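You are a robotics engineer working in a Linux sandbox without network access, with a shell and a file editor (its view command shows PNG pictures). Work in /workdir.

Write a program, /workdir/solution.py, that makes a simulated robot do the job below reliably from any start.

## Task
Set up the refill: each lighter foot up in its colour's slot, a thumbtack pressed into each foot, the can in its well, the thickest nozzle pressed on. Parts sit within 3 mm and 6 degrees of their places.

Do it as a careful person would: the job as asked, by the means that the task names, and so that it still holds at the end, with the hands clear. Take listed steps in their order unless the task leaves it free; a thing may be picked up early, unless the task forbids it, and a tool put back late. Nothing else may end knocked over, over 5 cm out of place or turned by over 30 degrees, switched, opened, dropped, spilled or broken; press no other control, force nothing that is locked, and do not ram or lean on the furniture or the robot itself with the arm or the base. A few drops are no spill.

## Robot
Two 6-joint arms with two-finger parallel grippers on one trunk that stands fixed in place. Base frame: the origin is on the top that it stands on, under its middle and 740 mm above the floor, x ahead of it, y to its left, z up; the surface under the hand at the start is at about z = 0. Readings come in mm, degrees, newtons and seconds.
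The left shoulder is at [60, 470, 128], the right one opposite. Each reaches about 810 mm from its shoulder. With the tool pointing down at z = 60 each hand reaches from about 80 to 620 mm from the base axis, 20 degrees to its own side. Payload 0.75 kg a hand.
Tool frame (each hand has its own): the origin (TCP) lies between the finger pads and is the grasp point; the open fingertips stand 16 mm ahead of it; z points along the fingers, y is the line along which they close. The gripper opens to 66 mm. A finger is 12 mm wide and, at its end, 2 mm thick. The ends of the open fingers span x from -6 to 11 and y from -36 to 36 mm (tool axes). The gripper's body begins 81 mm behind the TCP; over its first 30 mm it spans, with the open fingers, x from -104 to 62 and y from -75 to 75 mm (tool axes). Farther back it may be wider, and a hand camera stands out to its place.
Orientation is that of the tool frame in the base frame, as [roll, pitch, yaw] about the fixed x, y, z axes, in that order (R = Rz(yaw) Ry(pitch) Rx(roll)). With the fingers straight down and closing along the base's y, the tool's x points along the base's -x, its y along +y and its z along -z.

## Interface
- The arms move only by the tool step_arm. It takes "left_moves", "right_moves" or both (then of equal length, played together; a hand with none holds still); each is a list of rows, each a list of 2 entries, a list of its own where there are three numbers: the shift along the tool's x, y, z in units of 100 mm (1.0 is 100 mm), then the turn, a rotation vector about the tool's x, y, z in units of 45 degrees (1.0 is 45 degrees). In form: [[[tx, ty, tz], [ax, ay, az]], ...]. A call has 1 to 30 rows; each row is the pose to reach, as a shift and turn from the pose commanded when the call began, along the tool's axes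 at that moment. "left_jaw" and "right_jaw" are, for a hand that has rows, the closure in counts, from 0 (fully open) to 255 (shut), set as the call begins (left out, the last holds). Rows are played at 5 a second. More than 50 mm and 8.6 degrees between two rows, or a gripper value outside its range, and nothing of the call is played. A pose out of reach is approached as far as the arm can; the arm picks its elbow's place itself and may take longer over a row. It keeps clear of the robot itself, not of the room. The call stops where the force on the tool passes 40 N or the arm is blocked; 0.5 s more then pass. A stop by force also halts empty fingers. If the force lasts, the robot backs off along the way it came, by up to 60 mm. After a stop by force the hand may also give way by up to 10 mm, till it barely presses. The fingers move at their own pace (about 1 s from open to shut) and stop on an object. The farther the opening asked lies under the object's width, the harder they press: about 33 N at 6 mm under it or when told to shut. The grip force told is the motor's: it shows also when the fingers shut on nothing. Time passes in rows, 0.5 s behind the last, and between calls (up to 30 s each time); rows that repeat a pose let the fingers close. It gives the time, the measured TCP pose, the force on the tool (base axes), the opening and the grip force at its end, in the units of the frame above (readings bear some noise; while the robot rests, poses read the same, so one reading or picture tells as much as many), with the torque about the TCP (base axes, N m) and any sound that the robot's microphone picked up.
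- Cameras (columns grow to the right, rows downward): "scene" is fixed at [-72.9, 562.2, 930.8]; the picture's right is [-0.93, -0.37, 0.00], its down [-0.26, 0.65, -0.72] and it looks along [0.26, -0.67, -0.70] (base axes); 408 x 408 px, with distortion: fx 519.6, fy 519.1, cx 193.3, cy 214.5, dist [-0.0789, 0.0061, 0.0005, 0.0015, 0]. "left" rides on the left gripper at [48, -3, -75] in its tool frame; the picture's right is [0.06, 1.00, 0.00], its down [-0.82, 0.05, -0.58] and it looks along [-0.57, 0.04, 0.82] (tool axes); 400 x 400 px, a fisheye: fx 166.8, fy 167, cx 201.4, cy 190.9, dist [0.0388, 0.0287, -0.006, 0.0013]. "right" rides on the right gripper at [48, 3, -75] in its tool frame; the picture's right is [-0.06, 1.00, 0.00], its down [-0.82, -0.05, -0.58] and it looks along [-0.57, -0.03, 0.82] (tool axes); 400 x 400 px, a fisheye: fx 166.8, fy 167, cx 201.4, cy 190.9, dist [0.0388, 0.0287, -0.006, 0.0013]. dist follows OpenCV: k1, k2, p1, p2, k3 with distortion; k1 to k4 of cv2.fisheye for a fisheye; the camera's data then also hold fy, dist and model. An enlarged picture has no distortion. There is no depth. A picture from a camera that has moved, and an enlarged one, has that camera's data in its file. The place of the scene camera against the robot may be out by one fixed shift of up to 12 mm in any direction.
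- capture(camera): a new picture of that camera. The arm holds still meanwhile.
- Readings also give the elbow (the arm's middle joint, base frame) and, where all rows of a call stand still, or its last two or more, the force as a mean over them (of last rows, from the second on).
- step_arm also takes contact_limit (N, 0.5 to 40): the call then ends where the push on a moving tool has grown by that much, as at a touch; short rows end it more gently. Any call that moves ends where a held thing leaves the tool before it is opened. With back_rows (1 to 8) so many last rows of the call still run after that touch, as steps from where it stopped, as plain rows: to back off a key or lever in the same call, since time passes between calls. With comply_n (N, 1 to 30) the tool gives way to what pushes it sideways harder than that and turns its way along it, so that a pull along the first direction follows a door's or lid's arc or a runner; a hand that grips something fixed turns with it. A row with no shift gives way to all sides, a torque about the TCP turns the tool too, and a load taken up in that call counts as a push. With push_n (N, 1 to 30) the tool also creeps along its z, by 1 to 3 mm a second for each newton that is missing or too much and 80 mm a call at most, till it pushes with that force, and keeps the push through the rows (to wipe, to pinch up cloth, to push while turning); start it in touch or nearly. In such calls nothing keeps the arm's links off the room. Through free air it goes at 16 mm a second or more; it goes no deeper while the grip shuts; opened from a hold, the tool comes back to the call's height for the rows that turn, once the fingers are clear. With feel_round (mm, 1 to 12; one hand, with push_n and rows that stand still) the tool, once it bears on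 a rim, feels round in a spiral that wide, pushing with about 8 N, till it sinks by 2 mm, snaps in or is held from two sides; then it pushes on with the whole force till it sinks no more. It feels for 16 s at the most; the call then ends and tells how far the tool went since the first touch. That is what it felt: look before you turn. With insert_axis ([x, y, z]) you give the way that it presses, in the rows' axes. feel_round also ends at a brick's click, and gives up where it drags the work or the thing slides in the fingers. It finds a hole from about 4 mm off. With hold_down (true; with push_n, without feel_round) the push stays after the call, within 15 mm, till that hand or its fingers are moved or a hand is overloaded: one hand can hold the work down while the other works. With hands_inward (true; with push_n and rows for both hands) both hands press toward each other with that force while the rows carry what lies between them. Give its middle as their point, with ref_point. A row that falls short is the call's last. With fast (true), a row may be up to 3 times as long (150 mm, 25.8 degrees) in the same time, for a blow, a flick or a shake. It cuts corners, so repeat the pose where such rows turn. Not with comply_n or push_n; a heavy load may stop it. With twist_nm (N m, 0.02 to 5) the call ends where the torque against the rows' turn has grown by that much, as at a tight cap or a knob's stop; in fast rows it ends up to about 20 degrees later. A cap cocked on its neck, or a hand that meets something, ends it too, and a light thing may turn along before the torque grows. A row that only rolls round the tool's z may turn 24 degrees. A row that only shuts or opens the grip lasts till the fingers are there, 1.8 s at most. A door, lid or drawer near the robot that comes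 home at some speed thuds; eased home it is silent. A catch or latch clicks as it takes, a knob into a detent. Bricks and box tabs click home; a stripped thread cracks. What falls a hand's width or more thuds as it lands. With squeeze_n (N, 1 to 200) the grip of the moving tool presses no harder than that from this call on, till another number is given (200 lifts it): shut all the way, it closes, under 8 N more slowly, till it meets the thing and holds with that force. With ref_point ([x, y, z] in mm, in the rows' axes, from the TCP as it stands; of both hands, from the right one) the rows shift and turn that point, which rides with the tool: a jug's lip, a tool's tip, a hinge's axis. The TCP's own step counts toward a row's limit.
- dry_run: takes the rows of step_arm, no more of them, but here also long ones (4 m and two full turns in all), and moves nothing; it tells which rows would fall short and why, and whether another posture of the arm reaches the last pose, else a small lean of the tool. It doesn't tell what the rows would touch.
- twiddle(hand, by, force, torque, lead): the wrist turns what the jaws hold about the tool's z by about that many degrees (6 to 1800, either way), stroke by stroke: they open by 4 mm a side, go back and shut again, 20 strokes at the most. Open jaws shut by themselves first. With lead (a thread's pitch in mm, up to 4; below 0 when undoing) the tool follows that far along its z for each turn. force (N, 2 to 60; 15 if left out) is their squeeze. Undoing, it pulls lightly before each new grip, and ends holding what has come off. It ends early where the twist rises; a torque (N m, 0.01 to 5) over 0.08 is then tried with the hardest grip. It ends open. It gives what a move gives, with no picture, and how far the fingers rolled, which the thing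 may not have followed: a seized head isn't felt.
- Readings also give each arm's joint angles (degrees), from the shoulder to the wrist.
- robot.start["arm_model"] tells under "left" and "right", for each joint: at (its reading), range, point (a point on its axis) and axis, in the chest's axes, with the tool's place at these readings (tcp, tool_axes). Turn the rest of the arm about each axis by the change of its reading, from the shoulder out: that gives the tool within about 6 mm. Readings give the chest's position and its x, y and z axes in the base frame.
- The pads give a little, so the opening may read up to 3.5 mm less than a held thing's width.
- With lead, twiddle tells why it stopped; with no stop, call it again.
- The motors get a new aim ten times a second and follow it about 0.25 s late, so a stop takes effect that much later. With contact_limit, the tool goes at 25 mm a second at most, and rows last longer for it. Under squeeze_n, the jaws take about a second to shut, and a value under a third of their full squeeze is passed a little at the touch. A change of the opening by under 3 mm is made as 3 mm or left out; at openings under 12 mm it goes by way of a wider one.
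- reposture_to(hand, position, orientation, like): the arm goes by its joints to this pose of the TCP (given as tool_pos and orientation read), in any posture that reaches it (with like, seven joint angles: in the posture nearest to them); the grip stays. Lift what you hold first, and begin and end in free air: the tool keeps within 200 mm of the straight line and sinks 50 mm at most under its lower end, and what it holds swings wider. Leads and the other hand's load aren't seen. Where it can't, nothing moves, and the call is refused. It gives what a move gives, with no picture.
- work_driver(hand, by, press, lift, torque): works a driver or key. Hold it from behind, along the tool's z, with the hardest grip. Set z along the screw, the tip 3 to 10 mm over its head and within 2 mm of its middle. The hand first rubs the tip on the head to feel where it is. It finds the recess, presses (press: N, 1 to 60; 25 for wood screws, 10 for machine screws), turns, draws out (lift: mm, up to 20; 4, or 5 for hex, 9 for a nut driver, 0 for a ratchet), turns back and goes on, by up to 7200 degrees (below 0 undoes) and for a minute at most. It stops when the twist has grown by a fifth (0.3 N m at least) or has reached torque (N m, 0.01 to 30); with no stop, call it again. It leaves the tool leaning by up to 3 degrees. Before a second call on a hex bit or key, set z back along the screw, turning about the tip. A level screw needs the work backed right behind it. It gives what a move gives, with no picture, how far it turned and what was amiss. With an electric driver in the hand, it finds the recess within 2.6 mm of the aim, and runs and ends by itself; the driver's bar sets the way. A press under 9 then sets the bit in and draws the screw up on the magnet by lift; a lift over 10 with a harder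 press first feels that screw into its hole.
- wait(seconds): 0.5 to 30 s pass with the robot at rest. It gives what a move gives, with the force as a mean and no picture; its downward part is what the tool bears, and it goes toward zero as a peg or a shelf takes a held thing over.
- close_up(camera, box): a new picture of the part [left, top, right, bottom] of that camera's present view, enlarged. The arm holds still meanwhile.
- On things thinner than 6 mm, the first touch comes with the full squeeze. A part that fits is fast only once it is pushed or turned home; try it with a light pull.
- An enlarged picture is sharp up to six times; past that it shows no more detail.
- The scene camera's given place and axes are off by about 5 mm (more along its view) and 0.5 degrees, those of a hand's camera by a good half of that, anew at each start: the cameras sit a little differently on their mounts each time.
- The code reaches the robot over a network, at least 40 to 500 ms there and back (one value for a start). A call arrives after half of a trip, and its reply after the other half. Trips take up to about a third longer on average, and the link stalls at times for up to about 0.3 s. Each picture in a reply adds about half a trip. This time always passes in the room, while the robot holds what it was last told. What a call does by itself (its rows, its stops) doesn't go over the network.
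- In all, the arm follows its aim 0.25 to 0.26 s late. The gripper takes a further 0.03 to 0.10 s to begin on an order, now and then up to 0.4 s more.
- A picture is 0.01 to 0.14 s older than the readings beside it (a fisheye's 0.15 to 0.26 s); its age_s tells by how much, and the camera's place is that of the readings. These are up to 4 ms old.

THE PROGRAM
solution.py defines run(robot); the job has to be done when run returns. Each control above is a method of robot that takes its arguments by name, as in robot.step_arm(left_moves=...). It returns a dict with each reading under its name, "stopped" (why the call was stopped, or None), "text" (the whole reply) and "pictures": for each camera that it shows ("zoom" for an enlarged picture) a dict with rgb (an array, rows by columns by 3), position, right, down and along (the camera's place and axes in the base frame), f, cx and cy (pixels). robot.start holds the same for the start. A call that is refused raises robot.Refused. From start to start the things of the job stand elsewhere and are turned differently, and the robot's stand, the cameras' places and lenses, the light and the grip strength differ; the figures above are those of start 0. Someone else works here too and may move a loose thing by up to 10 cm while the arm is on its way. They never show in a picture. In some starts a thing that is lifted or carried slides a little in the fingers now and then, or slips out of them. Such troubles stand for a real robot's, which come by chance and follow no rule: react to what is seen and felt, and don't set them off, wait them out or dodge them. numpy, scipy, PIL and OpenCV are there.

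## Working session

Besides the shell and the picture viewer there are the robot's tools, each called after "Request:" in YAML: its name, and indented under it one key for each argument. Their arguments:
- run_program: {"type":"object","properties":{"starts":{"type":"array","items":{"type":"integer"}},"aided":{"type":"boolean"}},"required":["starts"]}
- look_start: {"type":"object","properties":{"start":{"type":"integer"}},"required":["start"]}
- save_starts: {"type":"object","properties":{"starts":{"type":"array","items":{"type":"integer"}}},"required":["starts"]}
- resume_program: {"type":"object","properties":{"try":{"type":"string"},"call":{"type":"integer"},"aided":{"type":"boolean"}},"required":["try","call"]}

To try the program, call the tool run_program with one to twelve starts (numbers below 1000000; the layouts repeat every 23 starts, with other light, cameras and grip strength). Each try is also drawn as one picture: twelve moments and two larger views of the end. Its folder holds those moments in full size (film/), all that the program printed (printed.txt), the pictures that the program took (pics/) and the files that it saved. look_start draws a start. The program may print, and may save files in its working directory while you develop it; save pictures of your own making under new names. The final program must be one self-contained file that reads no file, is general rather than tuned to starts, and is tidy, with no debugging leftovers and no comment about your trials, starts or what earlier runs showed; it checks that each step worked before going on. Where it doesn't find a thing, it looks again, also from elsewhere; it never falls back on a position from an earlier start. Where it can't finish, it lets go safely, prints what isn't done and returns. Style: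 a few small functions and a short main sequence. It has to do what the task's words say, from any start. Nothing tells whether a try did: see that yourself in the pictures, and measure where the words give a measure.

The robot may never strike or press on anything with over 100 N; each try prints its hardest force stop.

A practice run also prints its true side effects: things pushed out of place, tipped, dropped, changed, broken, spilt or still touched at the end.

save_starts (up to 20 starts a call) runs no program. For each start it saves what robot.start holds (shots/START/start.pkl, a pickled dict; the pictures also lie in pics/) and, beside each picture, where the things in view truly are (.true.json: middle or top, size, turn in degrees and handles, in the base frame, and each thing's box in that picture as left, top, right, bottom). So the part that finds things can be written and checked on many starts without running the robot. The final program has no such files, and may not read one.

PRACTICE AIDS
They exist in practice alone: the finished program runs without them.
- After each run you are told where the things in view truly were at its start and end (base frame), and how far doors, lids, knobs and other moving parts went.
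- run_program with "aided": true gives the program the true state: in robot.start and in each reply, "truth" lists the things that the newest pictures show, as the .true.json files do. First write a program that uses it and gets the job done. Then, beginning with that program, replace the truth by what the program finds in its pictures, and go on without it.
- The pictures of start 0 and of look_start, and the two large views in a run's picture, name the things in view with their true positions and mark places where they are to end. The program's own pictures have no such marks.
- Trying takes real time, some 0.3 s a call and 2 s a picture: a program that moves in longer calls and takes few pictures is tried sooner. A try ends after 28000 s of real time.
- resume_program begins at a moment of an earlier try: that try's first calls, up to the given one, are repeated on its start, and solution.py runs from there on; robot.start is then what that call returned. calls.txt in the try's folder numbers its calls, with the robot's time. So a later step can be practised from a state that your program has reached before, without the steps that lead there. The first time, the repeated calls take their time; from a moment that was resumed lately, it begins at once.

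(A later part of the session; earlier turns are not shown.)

Request:
run_program:
  starts: [0]
  aided: true

```text
start 0: the program ran to its end; ended at 2 s after 6 calls; force stops 0; side effects: none; picture: runs/003_start0/film.png
truly, at the start (base frame, mm): empty lighter middle [218.0, -355.0, 7.0], turned 16.0 degrees; empty lighter middle [330.0, -376.0, 7.0], turned -4.0 degrees; empty lighter middle [400.0, -356.0, 7.0], turned 30.0 degrees; small gas can middle [280.0, -154.0, 70.0], turned 87.0 degrees; thumbtack middle [166.0, -63.0, 4.0], turned -92.0 degrees; thumbtack middle [171.0, 10.0, 4.0], turned -29.0 degrees; burner tube middle [335.0, 295.0, 104.0], turned -90.0 degrees; wind shield middle [335.0, 295.0, 109.0], turned -90.0 degrees; scrap tray middle [265.0, 455.0, 9.0], turned -90.0 degrees; bench burner middle [335.0, 295.0, 38.0], turned -90.0 degrees; burner leaflet middle [614.0, 325.0, 133.0], turned -90.0 degrees; refill leaflet middle [552.0, -159.0, 133.0], turned -90.0 degrees; sooty jet middle [295.0, 165.0, 21.0], turned -90.0 degrees; new jet middle [255.0, 165.0, 21.0], turned -90.0 degrees
truly, at the end (base frame, mm): empty lighter middle [218.0, -355.0, 7.0], turned 16.0 degrees; empty lighter middle [330.0, -376.0, 7.0], turned -4.0 degrees; empty lighter middle [400.0, -356.0, 7.0], turned 30.0 degrees; small gas can middle [280.0, -154.0, 70.0], turned 87.0 degrees; thumbtack middle [166.0, -63.0, 4.0], turned -92.0 degrees; thumbtack middle [171.0, 10.0, 4.0], turned -29.0 degrees; thick adapter nozzle middle [411.0, -278.0, 3.0], turned 94.0 degrees; burner tube middle [335.0, 295.0, 104.0], turned -90.0 degrees; wind shield middle [335.0, 295.0, 109.0], turned -90.0 degrees; thin adapter nozzle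 middle [245.0, -270.0, 20.0], turned -90.0 degrees; scrap tray middle [265.0, 455.0, 9.0], turned -90.0 degrees; bench burner middle [335.0, 295.0, 38.0], turned -90.0 degrees; middling adapter nozzle middle [245.0, -190.0, 20.0], turned -90.0 degrees; burner leaflet middle [614.0, 325.0, 133.0], turned -90.0 degrees; refill leaflet middle [552.0, -159.0, 133.0], turned -90.0 degrees; sooty jet middle [295.0, 165.0, 21.0], turned -90.0 degrees
wn': array([ 0.8232, -0.0454,  0.5659]), 'along': array([ 0.5646, -0.0394, -0.8245]), 'f': 179.8, 'cx': 14.2, 'cy': 385.4, 'age_s': 0.224, 'rgb': (400, 400, 3)}
taken
dict_keys(['stopped', 'text', 'taken', 'truth', 'pictures'])
[{'name': 'empty lighter', 'centre': [218.0, -355.0, 7.0], 'size': [25.0, 14.0, 81.0], 'yaw': 16.0, 'tilt': 90, 'foot_top_z': [-1.0, 15.0]}, {'name': 'empty lighter', 'centre': [330.0, -376.0, 7.0], 'size': [25.0, 14.0, 81.0], 'yaw': -4.0, 'tilt': 90, 'foot_top_z': [-1.0, 15.0]}, {'name': 'empty lighter', 'centre': [400.0, -356.0, 7.0], 'size': [25.0, 14.0, 81.0], 'yaw': 30.0, 'tilt': 90, 'foot_top_z': [-1.0, 15.0]}, {'name': 'small gas can', 'centre': [280.0, -154.0, 70.0], 'size': [39.0, 39.0, 140.0], 'yaw': 87.0, 'tilt': 0, 'foot_top_z': [0.0, 140.0]}, {'name': 'thumbtack', 'centre': [166.0, -63.0, 4.0], 'size': [9.0, 9.0, 22.0], 'yaw': -92.0, 'tilt': 94, 'foot_top_z': [-2.0, 11.0]}, {'name': 'thumbtack', 'centre': [171.0, 10.0, 4.0], 'size': [9.0, 9.0, 22.0], 'yaw': -29.0, 'tilt': 94, 'foot_top_z': [-2.0, 11.0]}, {'name': 'thick adapter nozzle', 'centre': [411.0, -278.0, 3.0], 'size': [8.0, 8.0, 13.0], 'yaw': 94.0, 'tilt': 101, 'foot_top_z': [-3.0, 10.0]}, {'name': 'burner tube', 'centre': [335.0, 295.0, 104.0], 'size': [32.0, 32.0, 80.0], 'yaw': -90.0, 'tilt': 0, 'foot_top_z': [64.0, 144.0]}, {'name':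 'wind shield', 'centre': [335.0, 295.0, 109.0], 'size': [55.0, 55.0, 102.0], 'yaw': -90.0, 'tilt': 0, 'foot_top_z': [58.0, 160.0]}, {'name': 'thin adapter nozzle', 'centre': [245.0, -270.0, 20.0], 'size': [8.0, 8.0, 13.0], 'yaw': -90.0, 'tilt': 0, 'foot_top_z': [14.0, 27.0]}, {'name': 'scrap tray', 'centre': [265.0, 455.0, 9.0], 'size': [85.0, 85.0, 18.0], 'yaw': -90.0, 'tilt': 0, 'foot_top_z': [0.0, 18.0]}, {'name': 'bench burner', 'centre': [335.0, 295.0, 38.0], 'size': [104.0, 104.0, 76.0], 'yaw': -90.0, 'tilt': 0, 'foot_top_z': [0.0, 76.0]}, {'name': 'middling adapter nozzle', 'centre': [245.0, -190.0, 20.0], 'size': [8.0, 8.0, 13.0], 'yaw': -90.0, 'tilt': 0, 'foot_top_z': [14.0, 27.0]}, {'name': 'burner leaflet', 'centre': [614.0, 325.0, 133.0], 'size': [420.0, 193.0, 265.0], 'yaw': -90.0, 'tilt': 0, 'foot_top_z': [0.0, 265.0]}, {'name': 'refill leaflet', 'centre': [552.0, -159.0, 133.0], 'size': [420.0, 193.0, 265.0], 'yaw': -90.0, 'tilt': 0, 'foot_top_z': [0.0, 265.0]}, {'name': 'sooty jet', 'centre': [295.0, 165.0, 21.0], 'size': [12.0, 14.0, 30.0], 'yaw': -90.0, 'tilt': 0, 'foot_top_z': [6.0, 36.0]}]
['Refused', 'start']
```

```bash
cd /workdir; ls -R runs/003_start0; cat runs/003_start0/printed.txt | head -30; cat runs/003_start0/calls.txt; cd runs/003_start0/pics; python3 -c "
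import cv2,glob,numpy as np
fs=sorted(glob.glob('*zoom*.png'));print(fs)
ims=[cv2.resize(cv2.imread(f),(700,700),interpolation=cv2.INTER_CUBIC) for f in fs]
while len(ims)<6: ims.append(ims[0]*0)
cv2.imwrite('/workdir/tmp/a.png',np.vstack([np.hstack(ims[:3]),np.hstack(ims[3:6])]))"
```

```text
runs/003_start0:
calls.txt
film
film.png
pics
printed.txt
solution.py

runs/003_start0/film:
00_0s.png
01_0s.png
02_0s.png
03_0s.png
04_0s.png
05_0s.png
06_2s.png
07_2s.png
08_2s.png
09_2s.png
10_2s.png
11_2s.png

runs/003_start0/pics:
000_left.json
000_left.png
000_right.json
000_right.png
000_scene.json
000_scene.png
001_zoom.json
001_zoom.png
002_zoom.json
002_zoom.png
003_zoom.json
003_zoom.png
004_zoom.json
004_zoom.png
005_zoom.json
005_zoom.png
006_right.json
006_right.png
1.87 times; it has an f, cx and cy of its own
{'position': array([-72.9, 562.2, 930.8]), 'right': array([-0.9306, -0.366 ,  0.    ]), 'down': array([-0.2554,  0.6494, -0.7163]), 'along': array([ 0.2622, -0.6666, -0.6978]), 'f': 969.1, 'cx': 381.2, 'cy': 242.1, 'age_s': 0.074, 'rgb': (408, 408, 3)}
{'position': array([ 211.8, -359.6,  324.9]), 'right': array([ 0.0598,  0.9982, -0.0068]), 'down': array([ 0.8232, -0.0454,  0.5659]), 'along': array([ 0.5646, -0.0394, -0.8245]), 'f': 172.3, 'cx': 30.3, 'cy': 30.3, 'age_s': 0.224, 'rgb': (400, 400, 3)}
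{'position': array([ 211.8, -359.6,  324.9]), 'right': array([ 0.0598,  0.9982, -0.0068]), 'down': array([ 0.8232, -0.0454,  0.5659]), 'along': array([ 0.5646, -0.0394, -0.8245]), 'f': 607.8, 'cx': 206.3, 'cy': 590.1, 'age_s': 0.222, 'rgb': (400, 400, 3)}
{'position': array([ 211.8, -359.6,  324.9]), 'right': array([ 0.0598,  0.9982, -0.0069]), 'down': array([ 0.8232, -0.0454,  0.5659]), 'along': array([ 0.5646, -0.0394, -0.8245]), 'f': 179.8, 'cx': 14.2, 'cy': 385.4, 'age_s': 0.224, 'rgb': (400, 400, 3)}
taken
dict_keys(['stopped', 'text', 'taken', 'truth', 'pictures'])
[{'name': 'empty lighter', 'centre': [218.0, -355.0, 7.0], 'size': [25.0, 14.0, 81.0], 'yaw': 16.0, 'tilt': 90, 'foot_top_z': [-1.0, 15.0]}, {'name': 'empty lighter', 'centre': [330.0, -376.0, 7.0], 'size': [25.0, 14.0, 81.0], 'yaw': -4.0, 'tilt': 90, 'foot_top_z': [-1.0, 15.0]}, {'name': 'empty lighter', 'centre': [400.0, -356.0, 7.0], 'size': [25.0, 14.0, 81.0], 'yaw': 30.0, 'tilt': 90, 'foot_top_z': [-1.0, 15.0]}, {'name': 'small gas can', 'centre': [280.0, -154.0, 70.0], 'size': [39.0, 39.0, 140.0], 'yaw': 87.0, 'tilt': 0, 'foot_top_z': [0.0, 140.0]}, {'name': 'thumbtack', 'centre': [166.0, -63.0, 4.0], 'size': [9.0, 9.0, 22.0], 'yaw': -92.0, 'tilt': 94, 'foot_top_z': [-2.0, 11.0]}, {'name': 'thumbtack', 'centre': [171.0, 10.0, 4.0], 'size': [9.0, 9.0, 22.0], 'yaw': -29.0, 'tilt': 94, 'foot_top_z': [-2.0, 11.0]}, {'name': 'thick adapter nozzle', 'centre': [411.0, -278.0, 3.0], 'size': [8.0, 8.0, 13.0], 'yaw': 94.0, 'tilt': 101, 'foot_top_z': [-3.0, 10.0]}, {'name': 'burner tube', 'centre': [335.0, 295.0, 104.0], 'size': [32.0, 32.0, 80.0], 'yaw': -90.0, 'tilt': 0, 'foot_top_z': [64.0, 144.0]}, {'name': 'wind shield', 'centre': [335.0, 295.0, 109.0], 'size': [55.0, 55.0, 102.0], 'yaw': -90.0, 'tilt':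 0, 'foot_top_z': [58.0, 160.0]}, {'name': 'thin adapter nozzle', 'centre': [245.0, -270.0, 20.0], 'size': [8.0, 8.0, 13.0], 'yaw': -90.0, 'tilt': 0, 'foot_top_z': [14.0, 27.0]}, {'name': 'scrap tray', 'centre': [265.0, 455.0, 9.0], 'size': [85.0, 85.0, 18.0], 'yaw': -90.0, 'tilt': 0, 'foot_top_z': [0.0, 18.0]}, {'name': 'bench burner', 'centre': [335.0, 295.0, 38.0], 'size': [104.0, 104.0, 76.0], 'yaw': -90.0, 'tilt': 0, 'foot_top_z': [0.0, 76.0]}, {'name': 'middling adapter nozzle', 'centre': [245.0, -190.0, 20.0], 'size': [8.0, 8.0, 13.0], 'yaw': -90.0, 'tilt': 0, 'foot_top_z': [14.0, 27.0]}, {'name': 'burner leaflet', 'centre': [614.0, 325.0, 133.0], 'size': [420.0, 193.0, 265.0], 'yaw': -90.0, 'tilt': 0, 'foot_top_z': [0.0, 265.0]}, {'name': 'refill leaflet', 'centre': [552.0, -159.0, 133.0], 'size': [420.0, 193.0, 265.0], 'yaw': -90.0, 'tilt': 0, 'foot_top_z': [0.0, 265.0]}, {'name': 'sooty jet', 'centre': [295.0, 165.0, 21.0], 'size': [12.0, 14.0, 30.0], 'yaw': -90.0, 'tilt': 0, 'foot_top_z': [6.0, 36.0]}]
['Refused', 'start']
1 0.1 s close_up
2 0.5 s close_up
3 0.9 s close_up
4 1.3 s close_up
5 1.6 s close_up
6 2.1 s capture
['001_zoom.png', '002_zoom.png', '003_zoom.png', '004_zoom.png', '005_zoom.png']
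```

View /workdir/tmp/a.png

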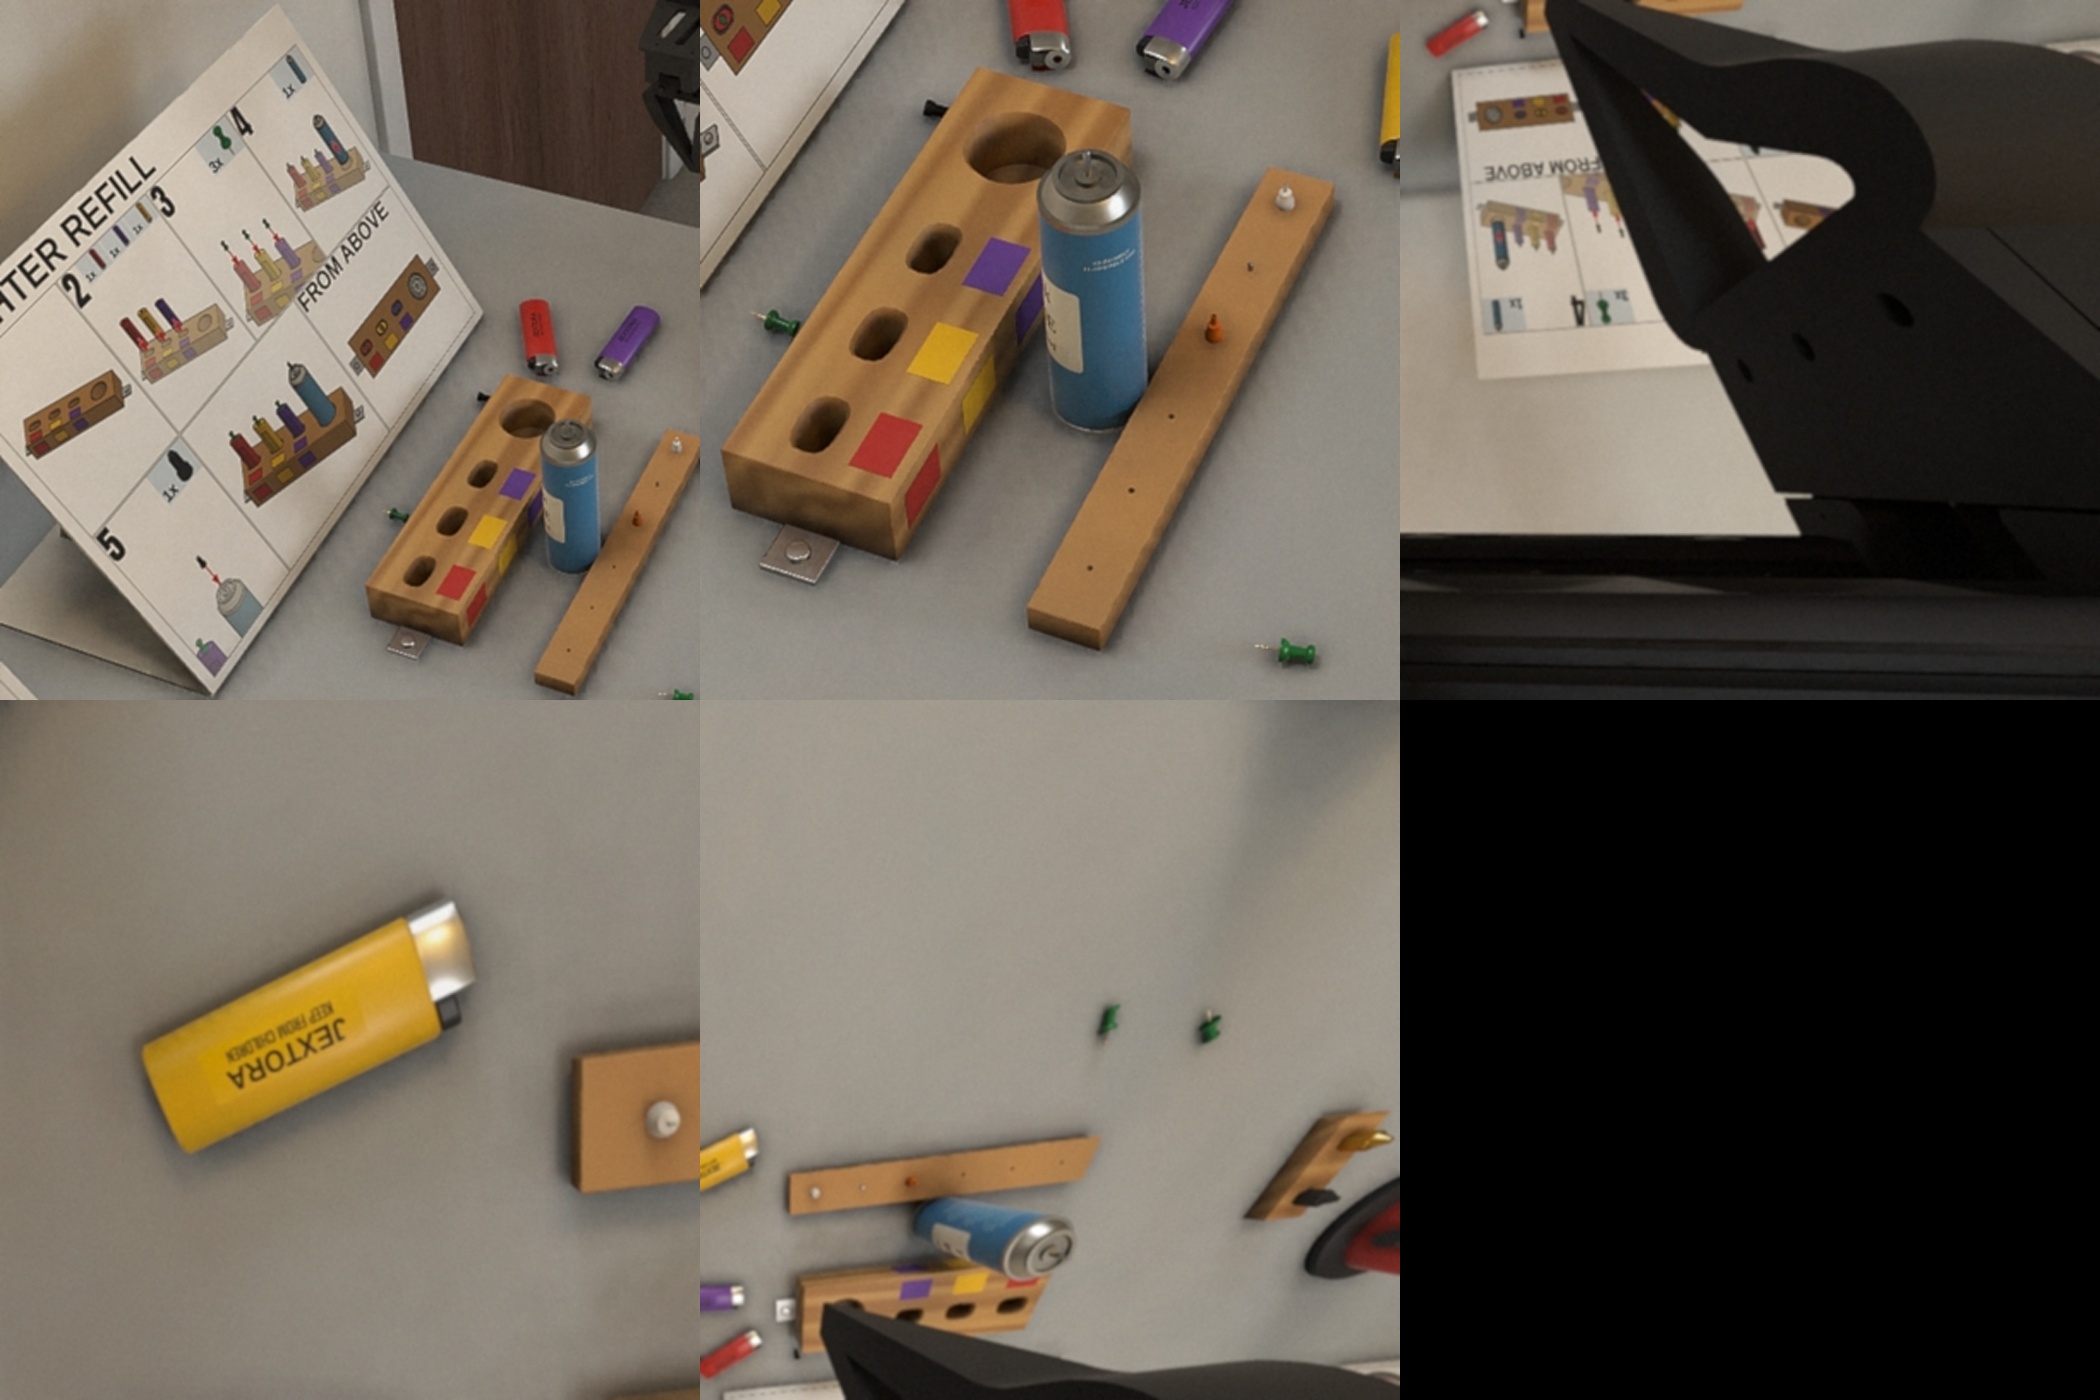

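View /workdir/runs/003_start0/film.png

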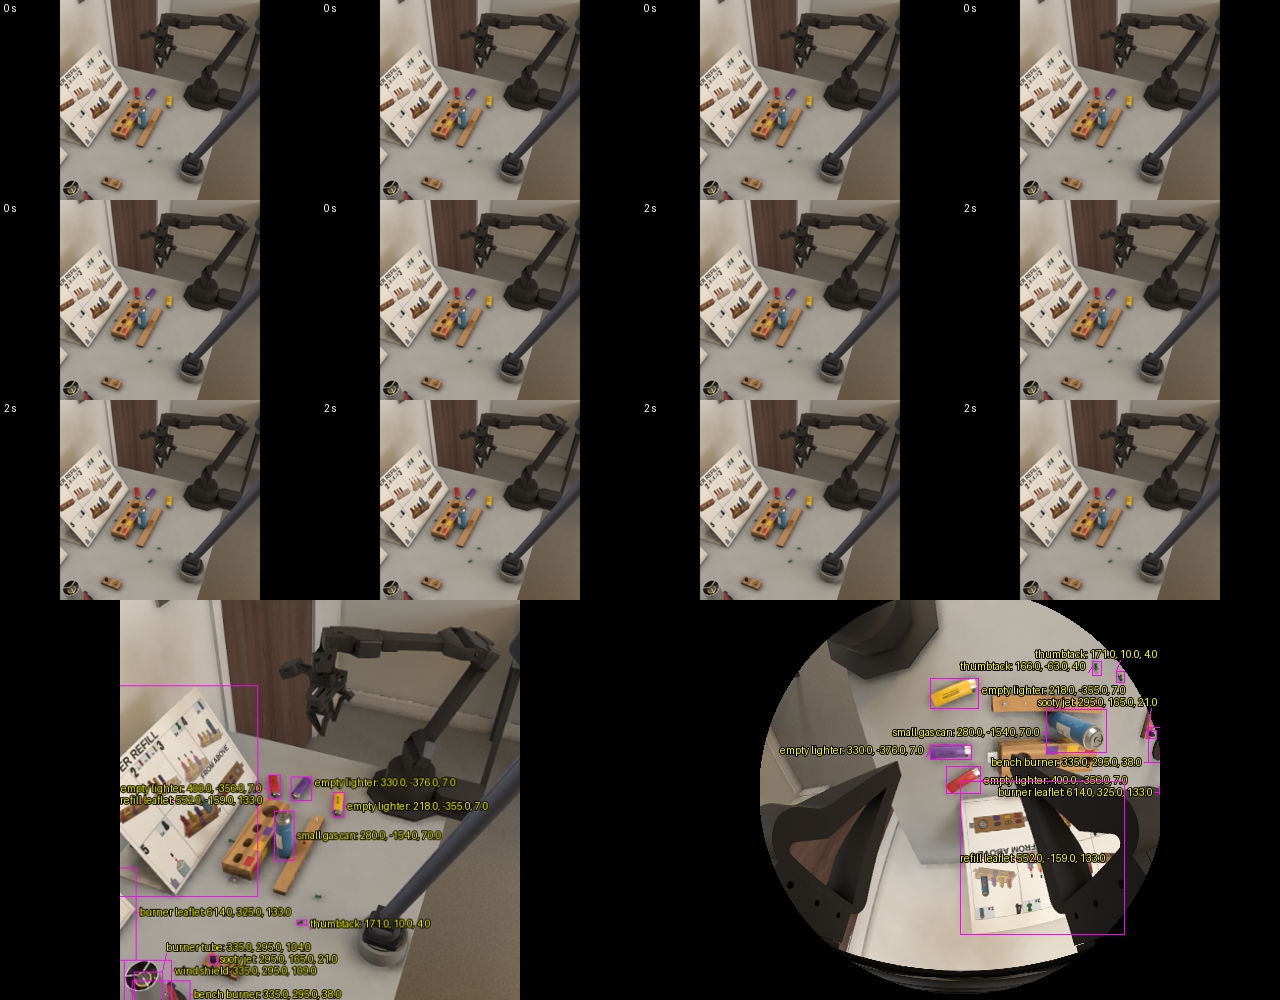

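```bash
cd /workdir; cat > dev.py <<'E'
import numpy as np, cv2
from scipy.spatial.transform import Rotation as Rot
np.set_printoptions(precision=2,suppress=True,linewidth=200)
def rpy(o): return Rot.from_euler('xyz',o,degrees=True).as_matrix()
def rv(v): return Rot.from_rotvec(np.array(v,float),degrees=True).as_matrix()
DOWN=np.diag([-1.,1,-1])
def ori(yaw=0,pitch=0,roll=0):
    "pitch>0: fingers point forward along heading yaw"
    return rv([0,0,yaw])@rv([0,-pitch,0])@DOWN@rv([0,0,roll])
class Arm:
    def __init__(s,robot,side):
        s.robot=robot;s.side=side;s.r=robot.start
    @property
    def p(s): return np.array(s.r[s.side+'_tool_pos'])
    @property
    def R(s): return rpy(s.r[s.side+'_orientation'])
    @property
    def F(s): return np.array(s.r[s.side+'_contact_force'])
    def step(s,rows,jaw=None,**k):
        k[s.side+'_moves']=rows
        if jaw is not None:k[s.side+'_jaw']=int(jaw)
        s.r=s.robot.step_arm(**k)
        if s.r['stopped']: print('STOP',s.r['stopped'])
        return s.r
    def rel(s,d,w=(0,0,0),mm=40,deg=8,hold=1,**k):
        d=s.R.T@np.array(d,float);w=s.R.T@np.array(w,float)
        n=int(max(1,np.ceil(np.linalg.norm(d)/mm),np.ceil(np.linalg.norm(w)/deg)))
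        rows=[[list(d*(i+1)/n/100),list(w*(i+1)/n/45)] for i in range(n)]
        return s.step(rows+rows[-1:]*hold,**k)
    def go(s,p,R=None,**k):
        R=s.R if R is None else R
        return s.rel(np.array(p)-s.p,Rot.from_matrix(R@s.R.T).as_rotvec(degrees=True),**k)
    def show(s,tag=''):
        r=s.r;n=s.side
        print(tag,'t',r['time_s'],'p',r[n+'_tool_pos'],'o',r[n+'_orientation'],'F',r[n+'_contact_force'],'w',r[n+'_width'],r[n+'_gripper_force'],'q',r[n+'_joint angles'])
def project(c,P):
    d=np.atleast_2d(P)-c['position'];x,y,z=d@c['right'],d@c['down'],d@c['along']
    if c.get('model')=='fisheye':
        r=np.hypot(x,y);t=np.arctan2(r,z);k=c['dist'];td=t*(1+k[0]*t**2+k[1]*t**4+k[2]*t**6+k[3]*t**8)
        a,b=x/r*td,y/r*td
    else:
        a,b=x/z,y/z
        if 'dist' in c:
            k=c['dist'];r2=a*a+b*b;g=1+k[0]*r2+k[1]*r2**2
            a,b=a*g+2*k[2]*a*b+k[3]*(r2+2*a*a),b*g+k[2]*(r2+2*b*b)+2*k[3]*a*b
    return np.c_[c['cx']+c['f']*a,c['cy']+c.get('fy',c['f'])*b]
def zoom(robot,cam,c,P,half):
    u,v=project(c,P)[0]
    return robot.close_up(camera=cam,box=[float(u-half),float(v-half),float(u+half),float(v+half)])['pictures']['zoom']
E
cat > mont.py <<'E'
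import sys,cv2,glob,numpy as np,os
# mont.py out cols size files...
out,cols,size=sys.argv[1],int(sys.argv[2]),int(sys.argv[3])
ims=[]
for f in sys.argv[4:]:
    im=cv2.imread(f);h,w=im.shape[:2];k=size/max(h,w)
    im=cv2.resize(im,(int(w*k),int(h*k)),interpolation=cv2.INTER_CUBIC if k>1 else cv2.INTER_AREA)
    c=np.zeros((size,size,3),np.uint8);c[:im.shape[0],:im.shape[1]]=im
    cv2.putText(c,os.path.basename(f)[:-4],(3,14),0,0.5,(0,255,255),1);ims.append(c)
while len(ims)%cols: ims.append(ims[0]*0)
cv2.imwrite(out,np.vstack([np.hstack(ims[i:i+cols]) for i in range(0,len(ims),cols)]))
E
cat > solution.py <<'E'
import sys,os,time; sys.path.insert(0,'/workdir')
from dev import *
def run(robot):
    print(os.getcwd())
    a=Arm(robot,'right')
    t=time.time()
    a.go([300,-200,260],ori(0,10));a.show()
    print(a.r['text']);print(a.r.keys(),a.r.get('pictures',{}).keys(),time.time()-t)
    a.go([360,-170,200],ori(0,25));a.show()
    t=time.time()
    c=robot.capture(camera='right')['pictures']['right']
    print(time.time()-t)
    for b in ([100,60,300,260],[120,70,200,150],[170,70,250,150],[220,70,300,150],[120,120,200,200],[170,120,250,200],[170,170,250,250],[130,170,210,250]):
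        t=time.time()
        r=robot.close_up(camera='right',box=b);print(r['text'],time.time()-t)
E
```

```text
(no output)
```

Request:
run_program:
  starts: [0]

```text
start 0: the program ran to its end; ended at 7 s after 11 calls; force stops 0; side effects: none; picture: runs/004_start0/film.png
truly, at the start (base frame, mm): empty lighter middle [218.0, -355.0, 7.0], turned 16.0 degrees; empty lighter middle [330.0, -376.0, 7.0], turned -4.0 degrees; empty lighter middle [400.0, -356.0, 7.0], turned 30.0 degrees; small gas can middle [280.0, -154.0, 70.0], turned 87.0 degrees; thumbtack middle [166.0, -63.0, 4.0], turned -92.0 degrees; thumbtack middle [171.0, 10.0, 4.0], turned -29.0 degrees; burner tube middle [335.0, 295.0, 104.0], turned -90.0 degrees; wind shield middle [335.0, 295.0, 109.0], turned -90.0 degrees; scrap tray middle [265.0, 455.0, 9.0], turned -90.0 degrees; bench burner middle [335.0, 295.0, 38.0], turned -90.0 degrees; burner leaflet middle [614.0, 325.0, 133.0], turned -90.0 degrees; refill leaflet middle [552.0, -159.0, 133.0], turned -90.0 degrees; sooty jet middle [295.0, 165.0, 21.0], turned -90.0 degrees; new jet middle [255.0, 165.0, 21.0], turned -90.0 degrees
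truly, at the end (base frame, mm): empty lighter middle [218.0, -355.0, 7.0], turned 16.0 degrees; empty lighter middle [330.0, -376.0, 7.0], turned -4.0 degrees; empty lighter middle [400.0, -356.0, 7.0], turned 30.0 degrees; small gas can middle [280.0, -154.0, 70.0], turned 87.0 degrees; thumbtack middle [420.0, -140.0, 4.0], turned -106.0 degrees; thumbtack middle [171.0, 10.0, 4.0], turned -29.0 degrees; thick adapter nozzle middle [411.0, -278.0, 3.0], turned 94.0 degrees; refill leaflet middle [552.0, -159.0, 133.0], turned -90.0 degrees; burner tube middle [335.0, 295.0, 104.0], turned -90.0 degrees; wind shield middle [335.0, 295.0, 109.0], turned -90.0 degrees; scrap tray middle [265.0, 455.0, 9.0], turned -90.0 degrees; bench burner middle [335.0, 295.0, 38.0], turned -90.0 degrees; burner leaflet middle [614.0, 325.0, 133.0], turned -90.0 degrees; sooty jet middle [295.0, 165.0, 21.0], turned -90.0 degrees; new jet middle [255.0, 165.0, 21.0], turned -90.0 degrees
/workdir/runs/004_start0
 t 1.9 p [298.1, -201.4, 256.9] o [-179.4, 9.6, -179.8] F [-4.1, -4.9, -3.5] w 66.0 0.1 q [52.9, -3.7, 0.0, 89.4, -7.9, 89.0, 52.4]
time_s: 1.9
left_tool_pos: [396.0, 470.9, 242.9]
left_orientation: [-180.0, -0.8, -180.0]
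left_contact_force: [2.1, -0.4, 1.0]
left_torque: [0.06, 0.2, 0.01]
left_width: 66.0
left_gripper_force: 0.0
left_joint angles: [-0.1, -3.9, 0.0, 91.7, 0.0, 93.0, -0.2]
left_elbow: [99.2, 470.2, 431.0]
right_tool_pos: [298.1, -201.4, 256.9]
right_orientation: [-179.4, 9.6, -179.8]
right_contact_force: [-4.1, -4.9, -3.5]
right_torque: [-0.1, 0.14, 0.0]
right_width: 66.0
right_gripper_force: 0.1
right_joint angles: [52.9, -3.7, 0.0, 89.4, -7.9, 89.0, 52.4]
right_elbow: [83.9, -438.1, 431.1]
right joints allow a turn about the tool's z of: [120.0, -220.0]
chest position: [-0.2, 0.1, 128.1]
chest axes: [[1.0, 0.0, 0.0], [0.0, 1.0, 0.0], [0.0, 0.0, 1.0]]
dict_keys(['stopped', 'text', 'time_s', 'left_tool_pos', 'left_orientation', 'left_contact_force', 'left_torque', 'left_width', 'left_gripper_force', 'left_joint angles', 'left_elbow', 'right_tool_pos', 'right_orientation', 'right_contact_force', 'right_torque', 'right_width', 'right_gripper_force', 'right_joint angles', 'right_elbow', "right joints allow a turn about the tool's z of", 'chest position', 'chest axes', 'pictures']) dict_keys([]) 1.044858455657959
 t 3.4 p [362.9, -167.8, 206.6] o [179.5, 25.4, 179.8] F [0.0, 0.9, 2.1] w 66.0 0.0 q [54.1, 2.7, 0.0, 94.6, -21.6, 68.4, 59.7]
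0.6934094429016113
1.45 times; it has an f, cx and cy of its own 0.538501501083374
3.55 times; it has an f, cx and cy of its own 0.4975097179412842
3.82 times; it has an f, cx and cy of its own 0.4230306148529053
3.37 times; it has an f, cx and cy of its own 0.5275695323944092
4.39 times; it has an f, cx and cy of its own 0.5041694641113281
4.64 times; it has an f, cx and cy of its own 0.4189162254333496
4.72 times; it has an f, cx and cy of its own 0.4101579189300537
4.58 times; it has an f, cx and cy of its own 0.4031713008880615
```

```bash
cd /workdir; python3 mont.py tmp/a.png 3 600 runs/004_start0/pics/0{03_right,*zoom}.png
```

```text
(no output)
```

View /workdir/tmp/a.png

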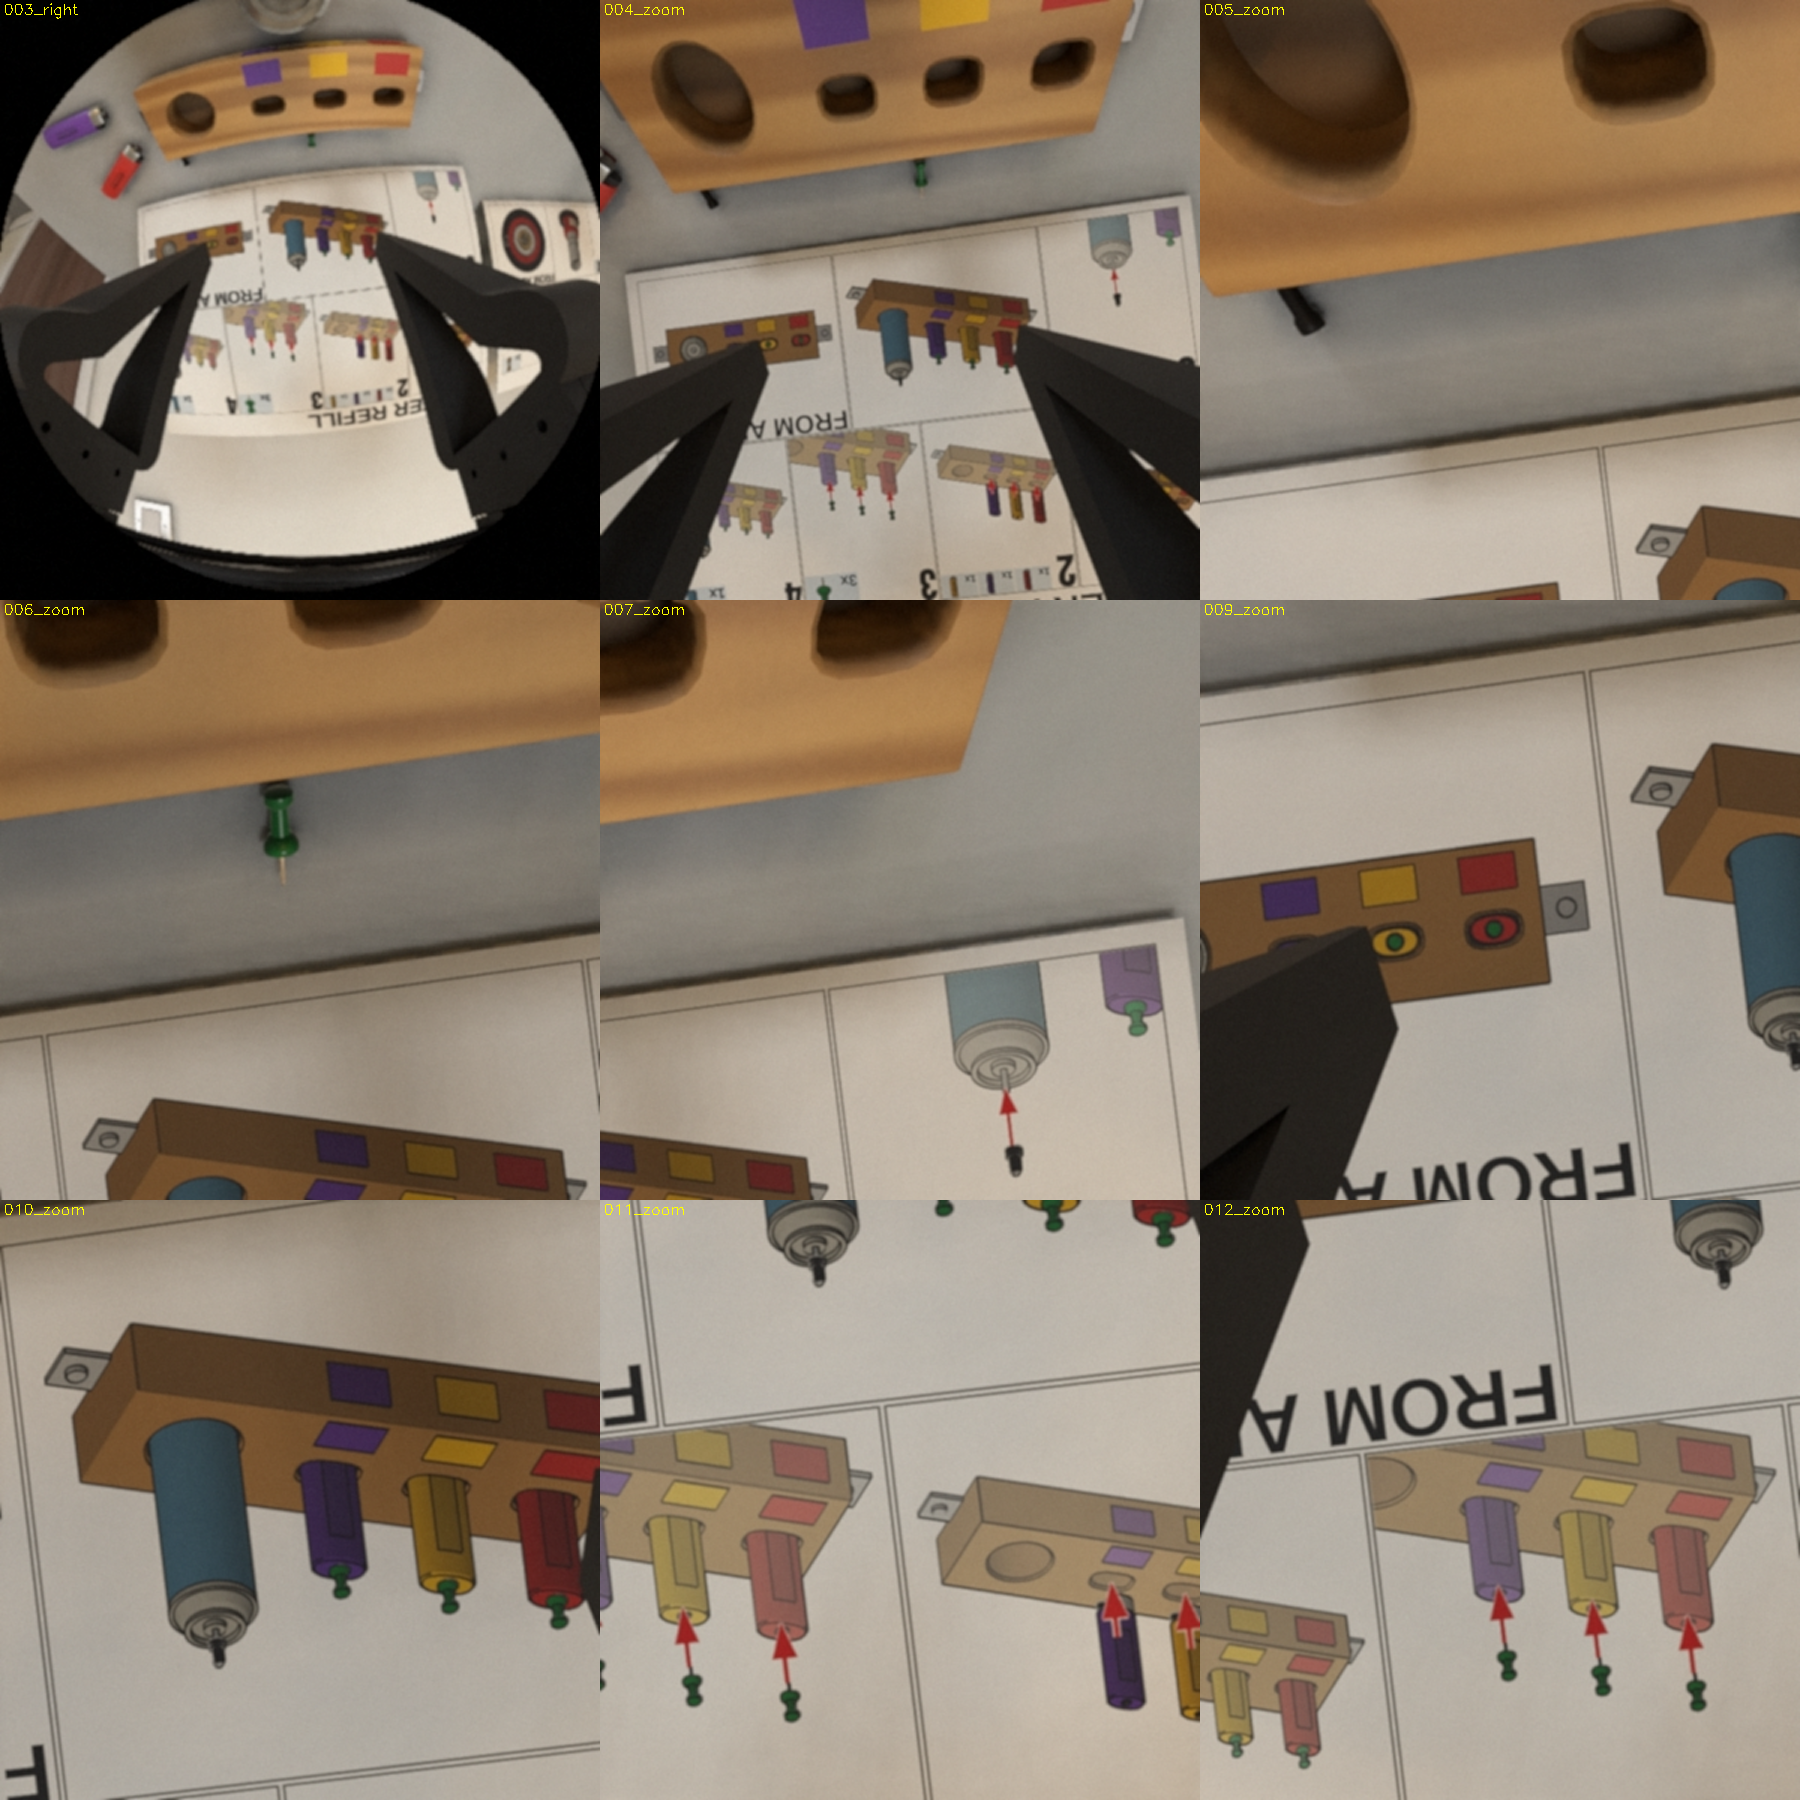

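```bash
cd /workdir; cat > solution.py <<'E'
import sys,os,time,pickle; sys.path.insert(0,'/workdir')
from dev import *
def run(robot):
    a=Arm(robot,'right')
    sc=robot.start['pictures']['scene']
    log=[]
    def shot(half,dz=0):
        z=zoom(robot,'scene',sc,a.p-a.R[:,2]*dz,half);log.append((a.p,a.R,z));a.show()
    a.go([300,-480,250],ori(0,0));a.go([300,-480,250],ori(0,0))
    # aim y axis at the camera
    d=a.p-sc['position'];yaw=np.degrees(np.arctan2(d[1],d[0]))-90
    a.go([300,-480,300],ori(yaw,0));a.go([300,-480,300],ori(yaw,0))
    shot(130,80);shot(40,10)
    robot.capture(camera='right')
    a.rel([0,0,0],jaw=255,hold=5)
    shot(40,10)
    robot.capture(camera='right')
    robot.close_up(camera='right',box=[160,130,240,210])
    a.go([300,-480,300],ori(yaw-90,0))
    shot(130,80);shot(40,10)
    a.rel([0,0,0],jaw=200,hold=5)
    shot(40,10)
    robot.close_up(camera='right',box=[160,130,240,210])
    a.rel([0,0,0],jaw=128,hold=5)
    shot(40,10)
    a.rel([0,0,0],jaw=0,hold=5)
    shot(130,80);shot(50,10)
    pickle.dump(log,open('log.pkl','wb'))
E
```

```text
(no output)
```

Request:
run_program:
  starts: [15]

```text
start 15: the program crashed; ended at 6 s after 5 calls; force stops 0; side effects: none; picture: runs/005_start15/film.png
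truly, at the start (base frame, mm): empty lighter middle [235.0, -390.0, 7.0], turned 40.0 degrees; empty lighter middle [331.0, -402.0, 7.0], turned -7.0 degrees; empty lighter middle [419.0, -368.0, 7.0], turned 6.0 degrees; small gas can middle [307.0, 53.0, 70.0], turned 158.0 degrees; thumbtack middle [209.0, 15.0, 4.0], turned -129.0 degrees; thumbtack middle [281.0, -282.0, 4.0], turned 167.0 degrees; thumbtack middle [410.0, -290.0, 4.0], turned -124.0 degrees; burner tube middle [335.0, 295.0, 104.0], turned -90.0 degrees; wind shield middle [335.0, 295.0, 109.0], turned -90.0 degrees; scrap tray middle [265.0, 455.0, 9.0], turned -90.0 degrees; bench burner middle [335.0, 295.0, 38.0], turned -90.0 degrees; burner leaflet middle [614.0, 325.0, 133.0], turned -90.0 degrees; sooty jet middle [295.0, 165.0, 21.0], turned -90.0 degrees; new jet middle [255.0, 165.0, 21.0], turned -90.0 degrees
truly, at the end (base frame, mm): empty lighter middle [235.0, -390.0, 7.0], turned 40.0 degrees; empty lighter middle [331.0, -402.0, 7.0], turned -7.0 degrees; empty lighter middle [419.0, -368.0, 7.0], turned 6.0 degrees; small gas can middle [307.0, 53.0, 70.0], turned 158.0 degrees; thumbtack middle [281.0, -282.0, 4.0], turned 167.0 degrees; thumbtack middle [410.0, -290.0, 4.0], turned -124.0 degrees; burner tube middle [335.0, 295.0, 104.0], turned -90.0 degrees; wind shield middle [335.0, 295.0, 109.0], turned -90.0 degrees; scrap tray middle [265.0, 455.0, 9.0], turned -90.0 degrees; bench burner middle [335.0, 295.0, 38.0], turned -90.0 degrees; burner leaflet middle [614.0, 325.0, 133.0], turned -90.0 degrees; sooty jet middle [295.0, 165.0, 21.0], turned -90.0 degrees; new jet middle [255.0, 165.0, 21.0], turned -90.0 degrees; middling adapter nozzle middle [245.0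, -190.0, 20.0], turned -90.0 degrees
Traceback (most recent call last):
  File "solution.py", line 13, in run
    shot(130,80);shot(40,10)
    ~~~~^^^^^^^^
  File "solution.py", line 8, in shot
    z=zoom(robot,'scene',sc,a.p-a.R[:,2]*dz,half);log.append((a.p,a.R,z));a.show()
  File "/workdir/dev.py", line 49, in zoom
    return robot.close_up(camera=cam,box=[float(u-half),float(v-half),float(u+half),float(v+half)])['pictures']['zoom']
           ~~~~~~~~~~~~~~^^^^^^^^^^^^^^^^^^^^^^^^^^^^^^^^^^^^^^^^^^^^^^^^^^^^^^^^^^^^^^^^^^^^^^^^^^
Refused: -71.33028918184894 is not a number from 0 to 408
```

```bash
cd /workdir; sed -i 's/\[300,-480,300\]/[270,-480,130]/g; s/\[300,-480,250\]/[270,-480,200]/g' solution.py; python3 - <<'E'
s=open('dev.py').read()
s=s.replace("    u,v=project(c,P)[0]\n","    u,v=np.clip(project(c,P)[0],half,c['rgb'].shape[0]-half)\n")
open('dev.py','w').write(s)
E
```

```text
(no output)
```

Request:
run_program:
  starts: [15]

```text
start 15: the program ran to its end; ended at 29 s after 22 calls; force stops 0; side effects: none; picture: runs/006_start15/film.png
truly, at the start (base frame, mm): empty lighter middle [235.0, -390.0, 7.0], turned 40.0 degrees; empty lighter middle [331.0, -402.0, 7.0], turned -7.0 degrees; empty lighter middle [419.0, -368.0, 7.0], turned 6.0 degrees; small gas can middle [307.0, 53.0, 70.0], turned 158.0 degrees; thumbtack middle [209.0, 15.0, 4.0], turned -129.0 degrees; thumbtack middle [281.0, -282.0, 4.0], turned 167.0 degrees; thumbtack middle [410.0, -290.0, 4.0], turned -124.0 degrees; burner tube middle [335.0, 295.0, 104.0], turned -90.0 degrees; wind shield middle [335.0, 295.0, 109.0], turned -90.0 degrees; scrap tray middle [265.0, 455.0, 9.0], turned -90.0 degrees; bench burner middle [335.0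, 295.0, 38.0], turned -90.0 degrees; burner leaflet middle [614.0, 325.0, 133.0], turned -90.0 degrees; sooty jet middle [295.0, 165.0, 21.0], turned -90.0 degrees; new jet middle [255.0, 165.0, 21.0], turned -90.0 degrees
truly, at the end (base frame, mm): empty lighter middle [235.0, -390.0, 7.0], turned 40.0 degrees; empty lighter middle [331.0, -402.0, 7.0], turned -7.0 degrees; empty lighter middle [419.0, -368.0, 7.0], turned 6.0 degrees; small gas can middle [307.0, 53.0, 70.0], turned 158.0 degrees; thumbtack middle [281.0, -282.0, 4.0], turned 167.0 degrees; thumbtack middle [410.0, -290.0, 4.0], turned -124.0 degrees; burner tube middle [335.0, 295.0, 104.0], turned -90.0 degrees; wind shield middle [335.0, 295.0, 109.0], turned -90.0 degrees; scrap tray middle [265.0, 455.0, 9.0], turned -90.0 degrees; thin adapter nozzle middle [245.0, -270.0, 20.0], turned -90.0 degrees; bench burner middle [335.0, 295.0, 38.0], turned -90.0 degrees; burner leaflet middle [614.0, 325.0, 133.0], turned -90.0 degrees; new jet middle [255.0, 165.0, 21.0], turned -90.0 degrees
 t 6.1 p [270.0, -481.0, 129.2] o [-180.0, -0.1, 168.1] F [0.1, -1.0, 2.8] w 66.1 0.1 q [-2.9, -25.1, 0.0, 133.8, 0.0, 71.5, 8.9]
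 t 6.1 p [270.0, -481.0, 129.2] o [-180.0, -0.1, 168.1] F [0.1, -1.0, 2.8] w 66.1 0.1 q [-2.9, -25.1, 0.0, 133.8, 0.0, 71.5, 8.9]
 t 11.4 p [269.7, -480.5, 128.6] o [-180.0, -0.2, 168.0] F [1.9, -0.5, 1.8] w 0.0 25.7 q [-2.9, -25.1, 0.0, 133.9, 0.0, 71.4, 9.0]
 t 17.0 p [269.4, -479.9, 127.8] o [-179.7, 0.1, 78.3] F [-1.1, -1.1, 0.4] w 0.0 25.0 q [-2.7, -25.1, 0.0, 134.0, 0.0, 71.4, 99.0]
 t 17.0 p [269.4, -479.9, 127.8] o [-179.7, 0.1, 78.3] F [-1.1, -1.1, 0.4] w 0.0 25.0 q [-2.7, -25.1, 0.0, 134.0, 0.0, 71.4, 99.0]
 t 20.7 p [269.4, -479.7, 127.6] o [-179.7, 0.1, 78.3] F [-0.7, -0.9, 1.2] w 14.1 0.0 q [-2.6, -25.0, 0.0, 134.0, 0.0, 71.3, 99.1]
 t 24.4 p [269.4, -479.4, 127.6] o [-179.7, 0.1, 78.2] F [-0.4, -0.6, -1.1] w 33.1 0.1 q [-2.6, -25.0, 0.0, 134.0, 0.0, 71.3, 99.1]
 t 27.6 p [269.4, -479.4, 127.6] o [-179.7, 0.1, 78.2] F [0.3, -0.6, 1.4] w 66.1 0.1 q [-2.6, -25.0, 0.0, 134.0, 0.0, 71.3, 99.1]
 t 27.6 p [269.4, -479.4, 127.6] o [-179.7, 0.1, 78.2] F [0.3, -0.6, 1.4] w 66.1 0.1 q [-2.6, -25.0, 0.0, 134.0, 0.0, 71.3, 99.1]
```

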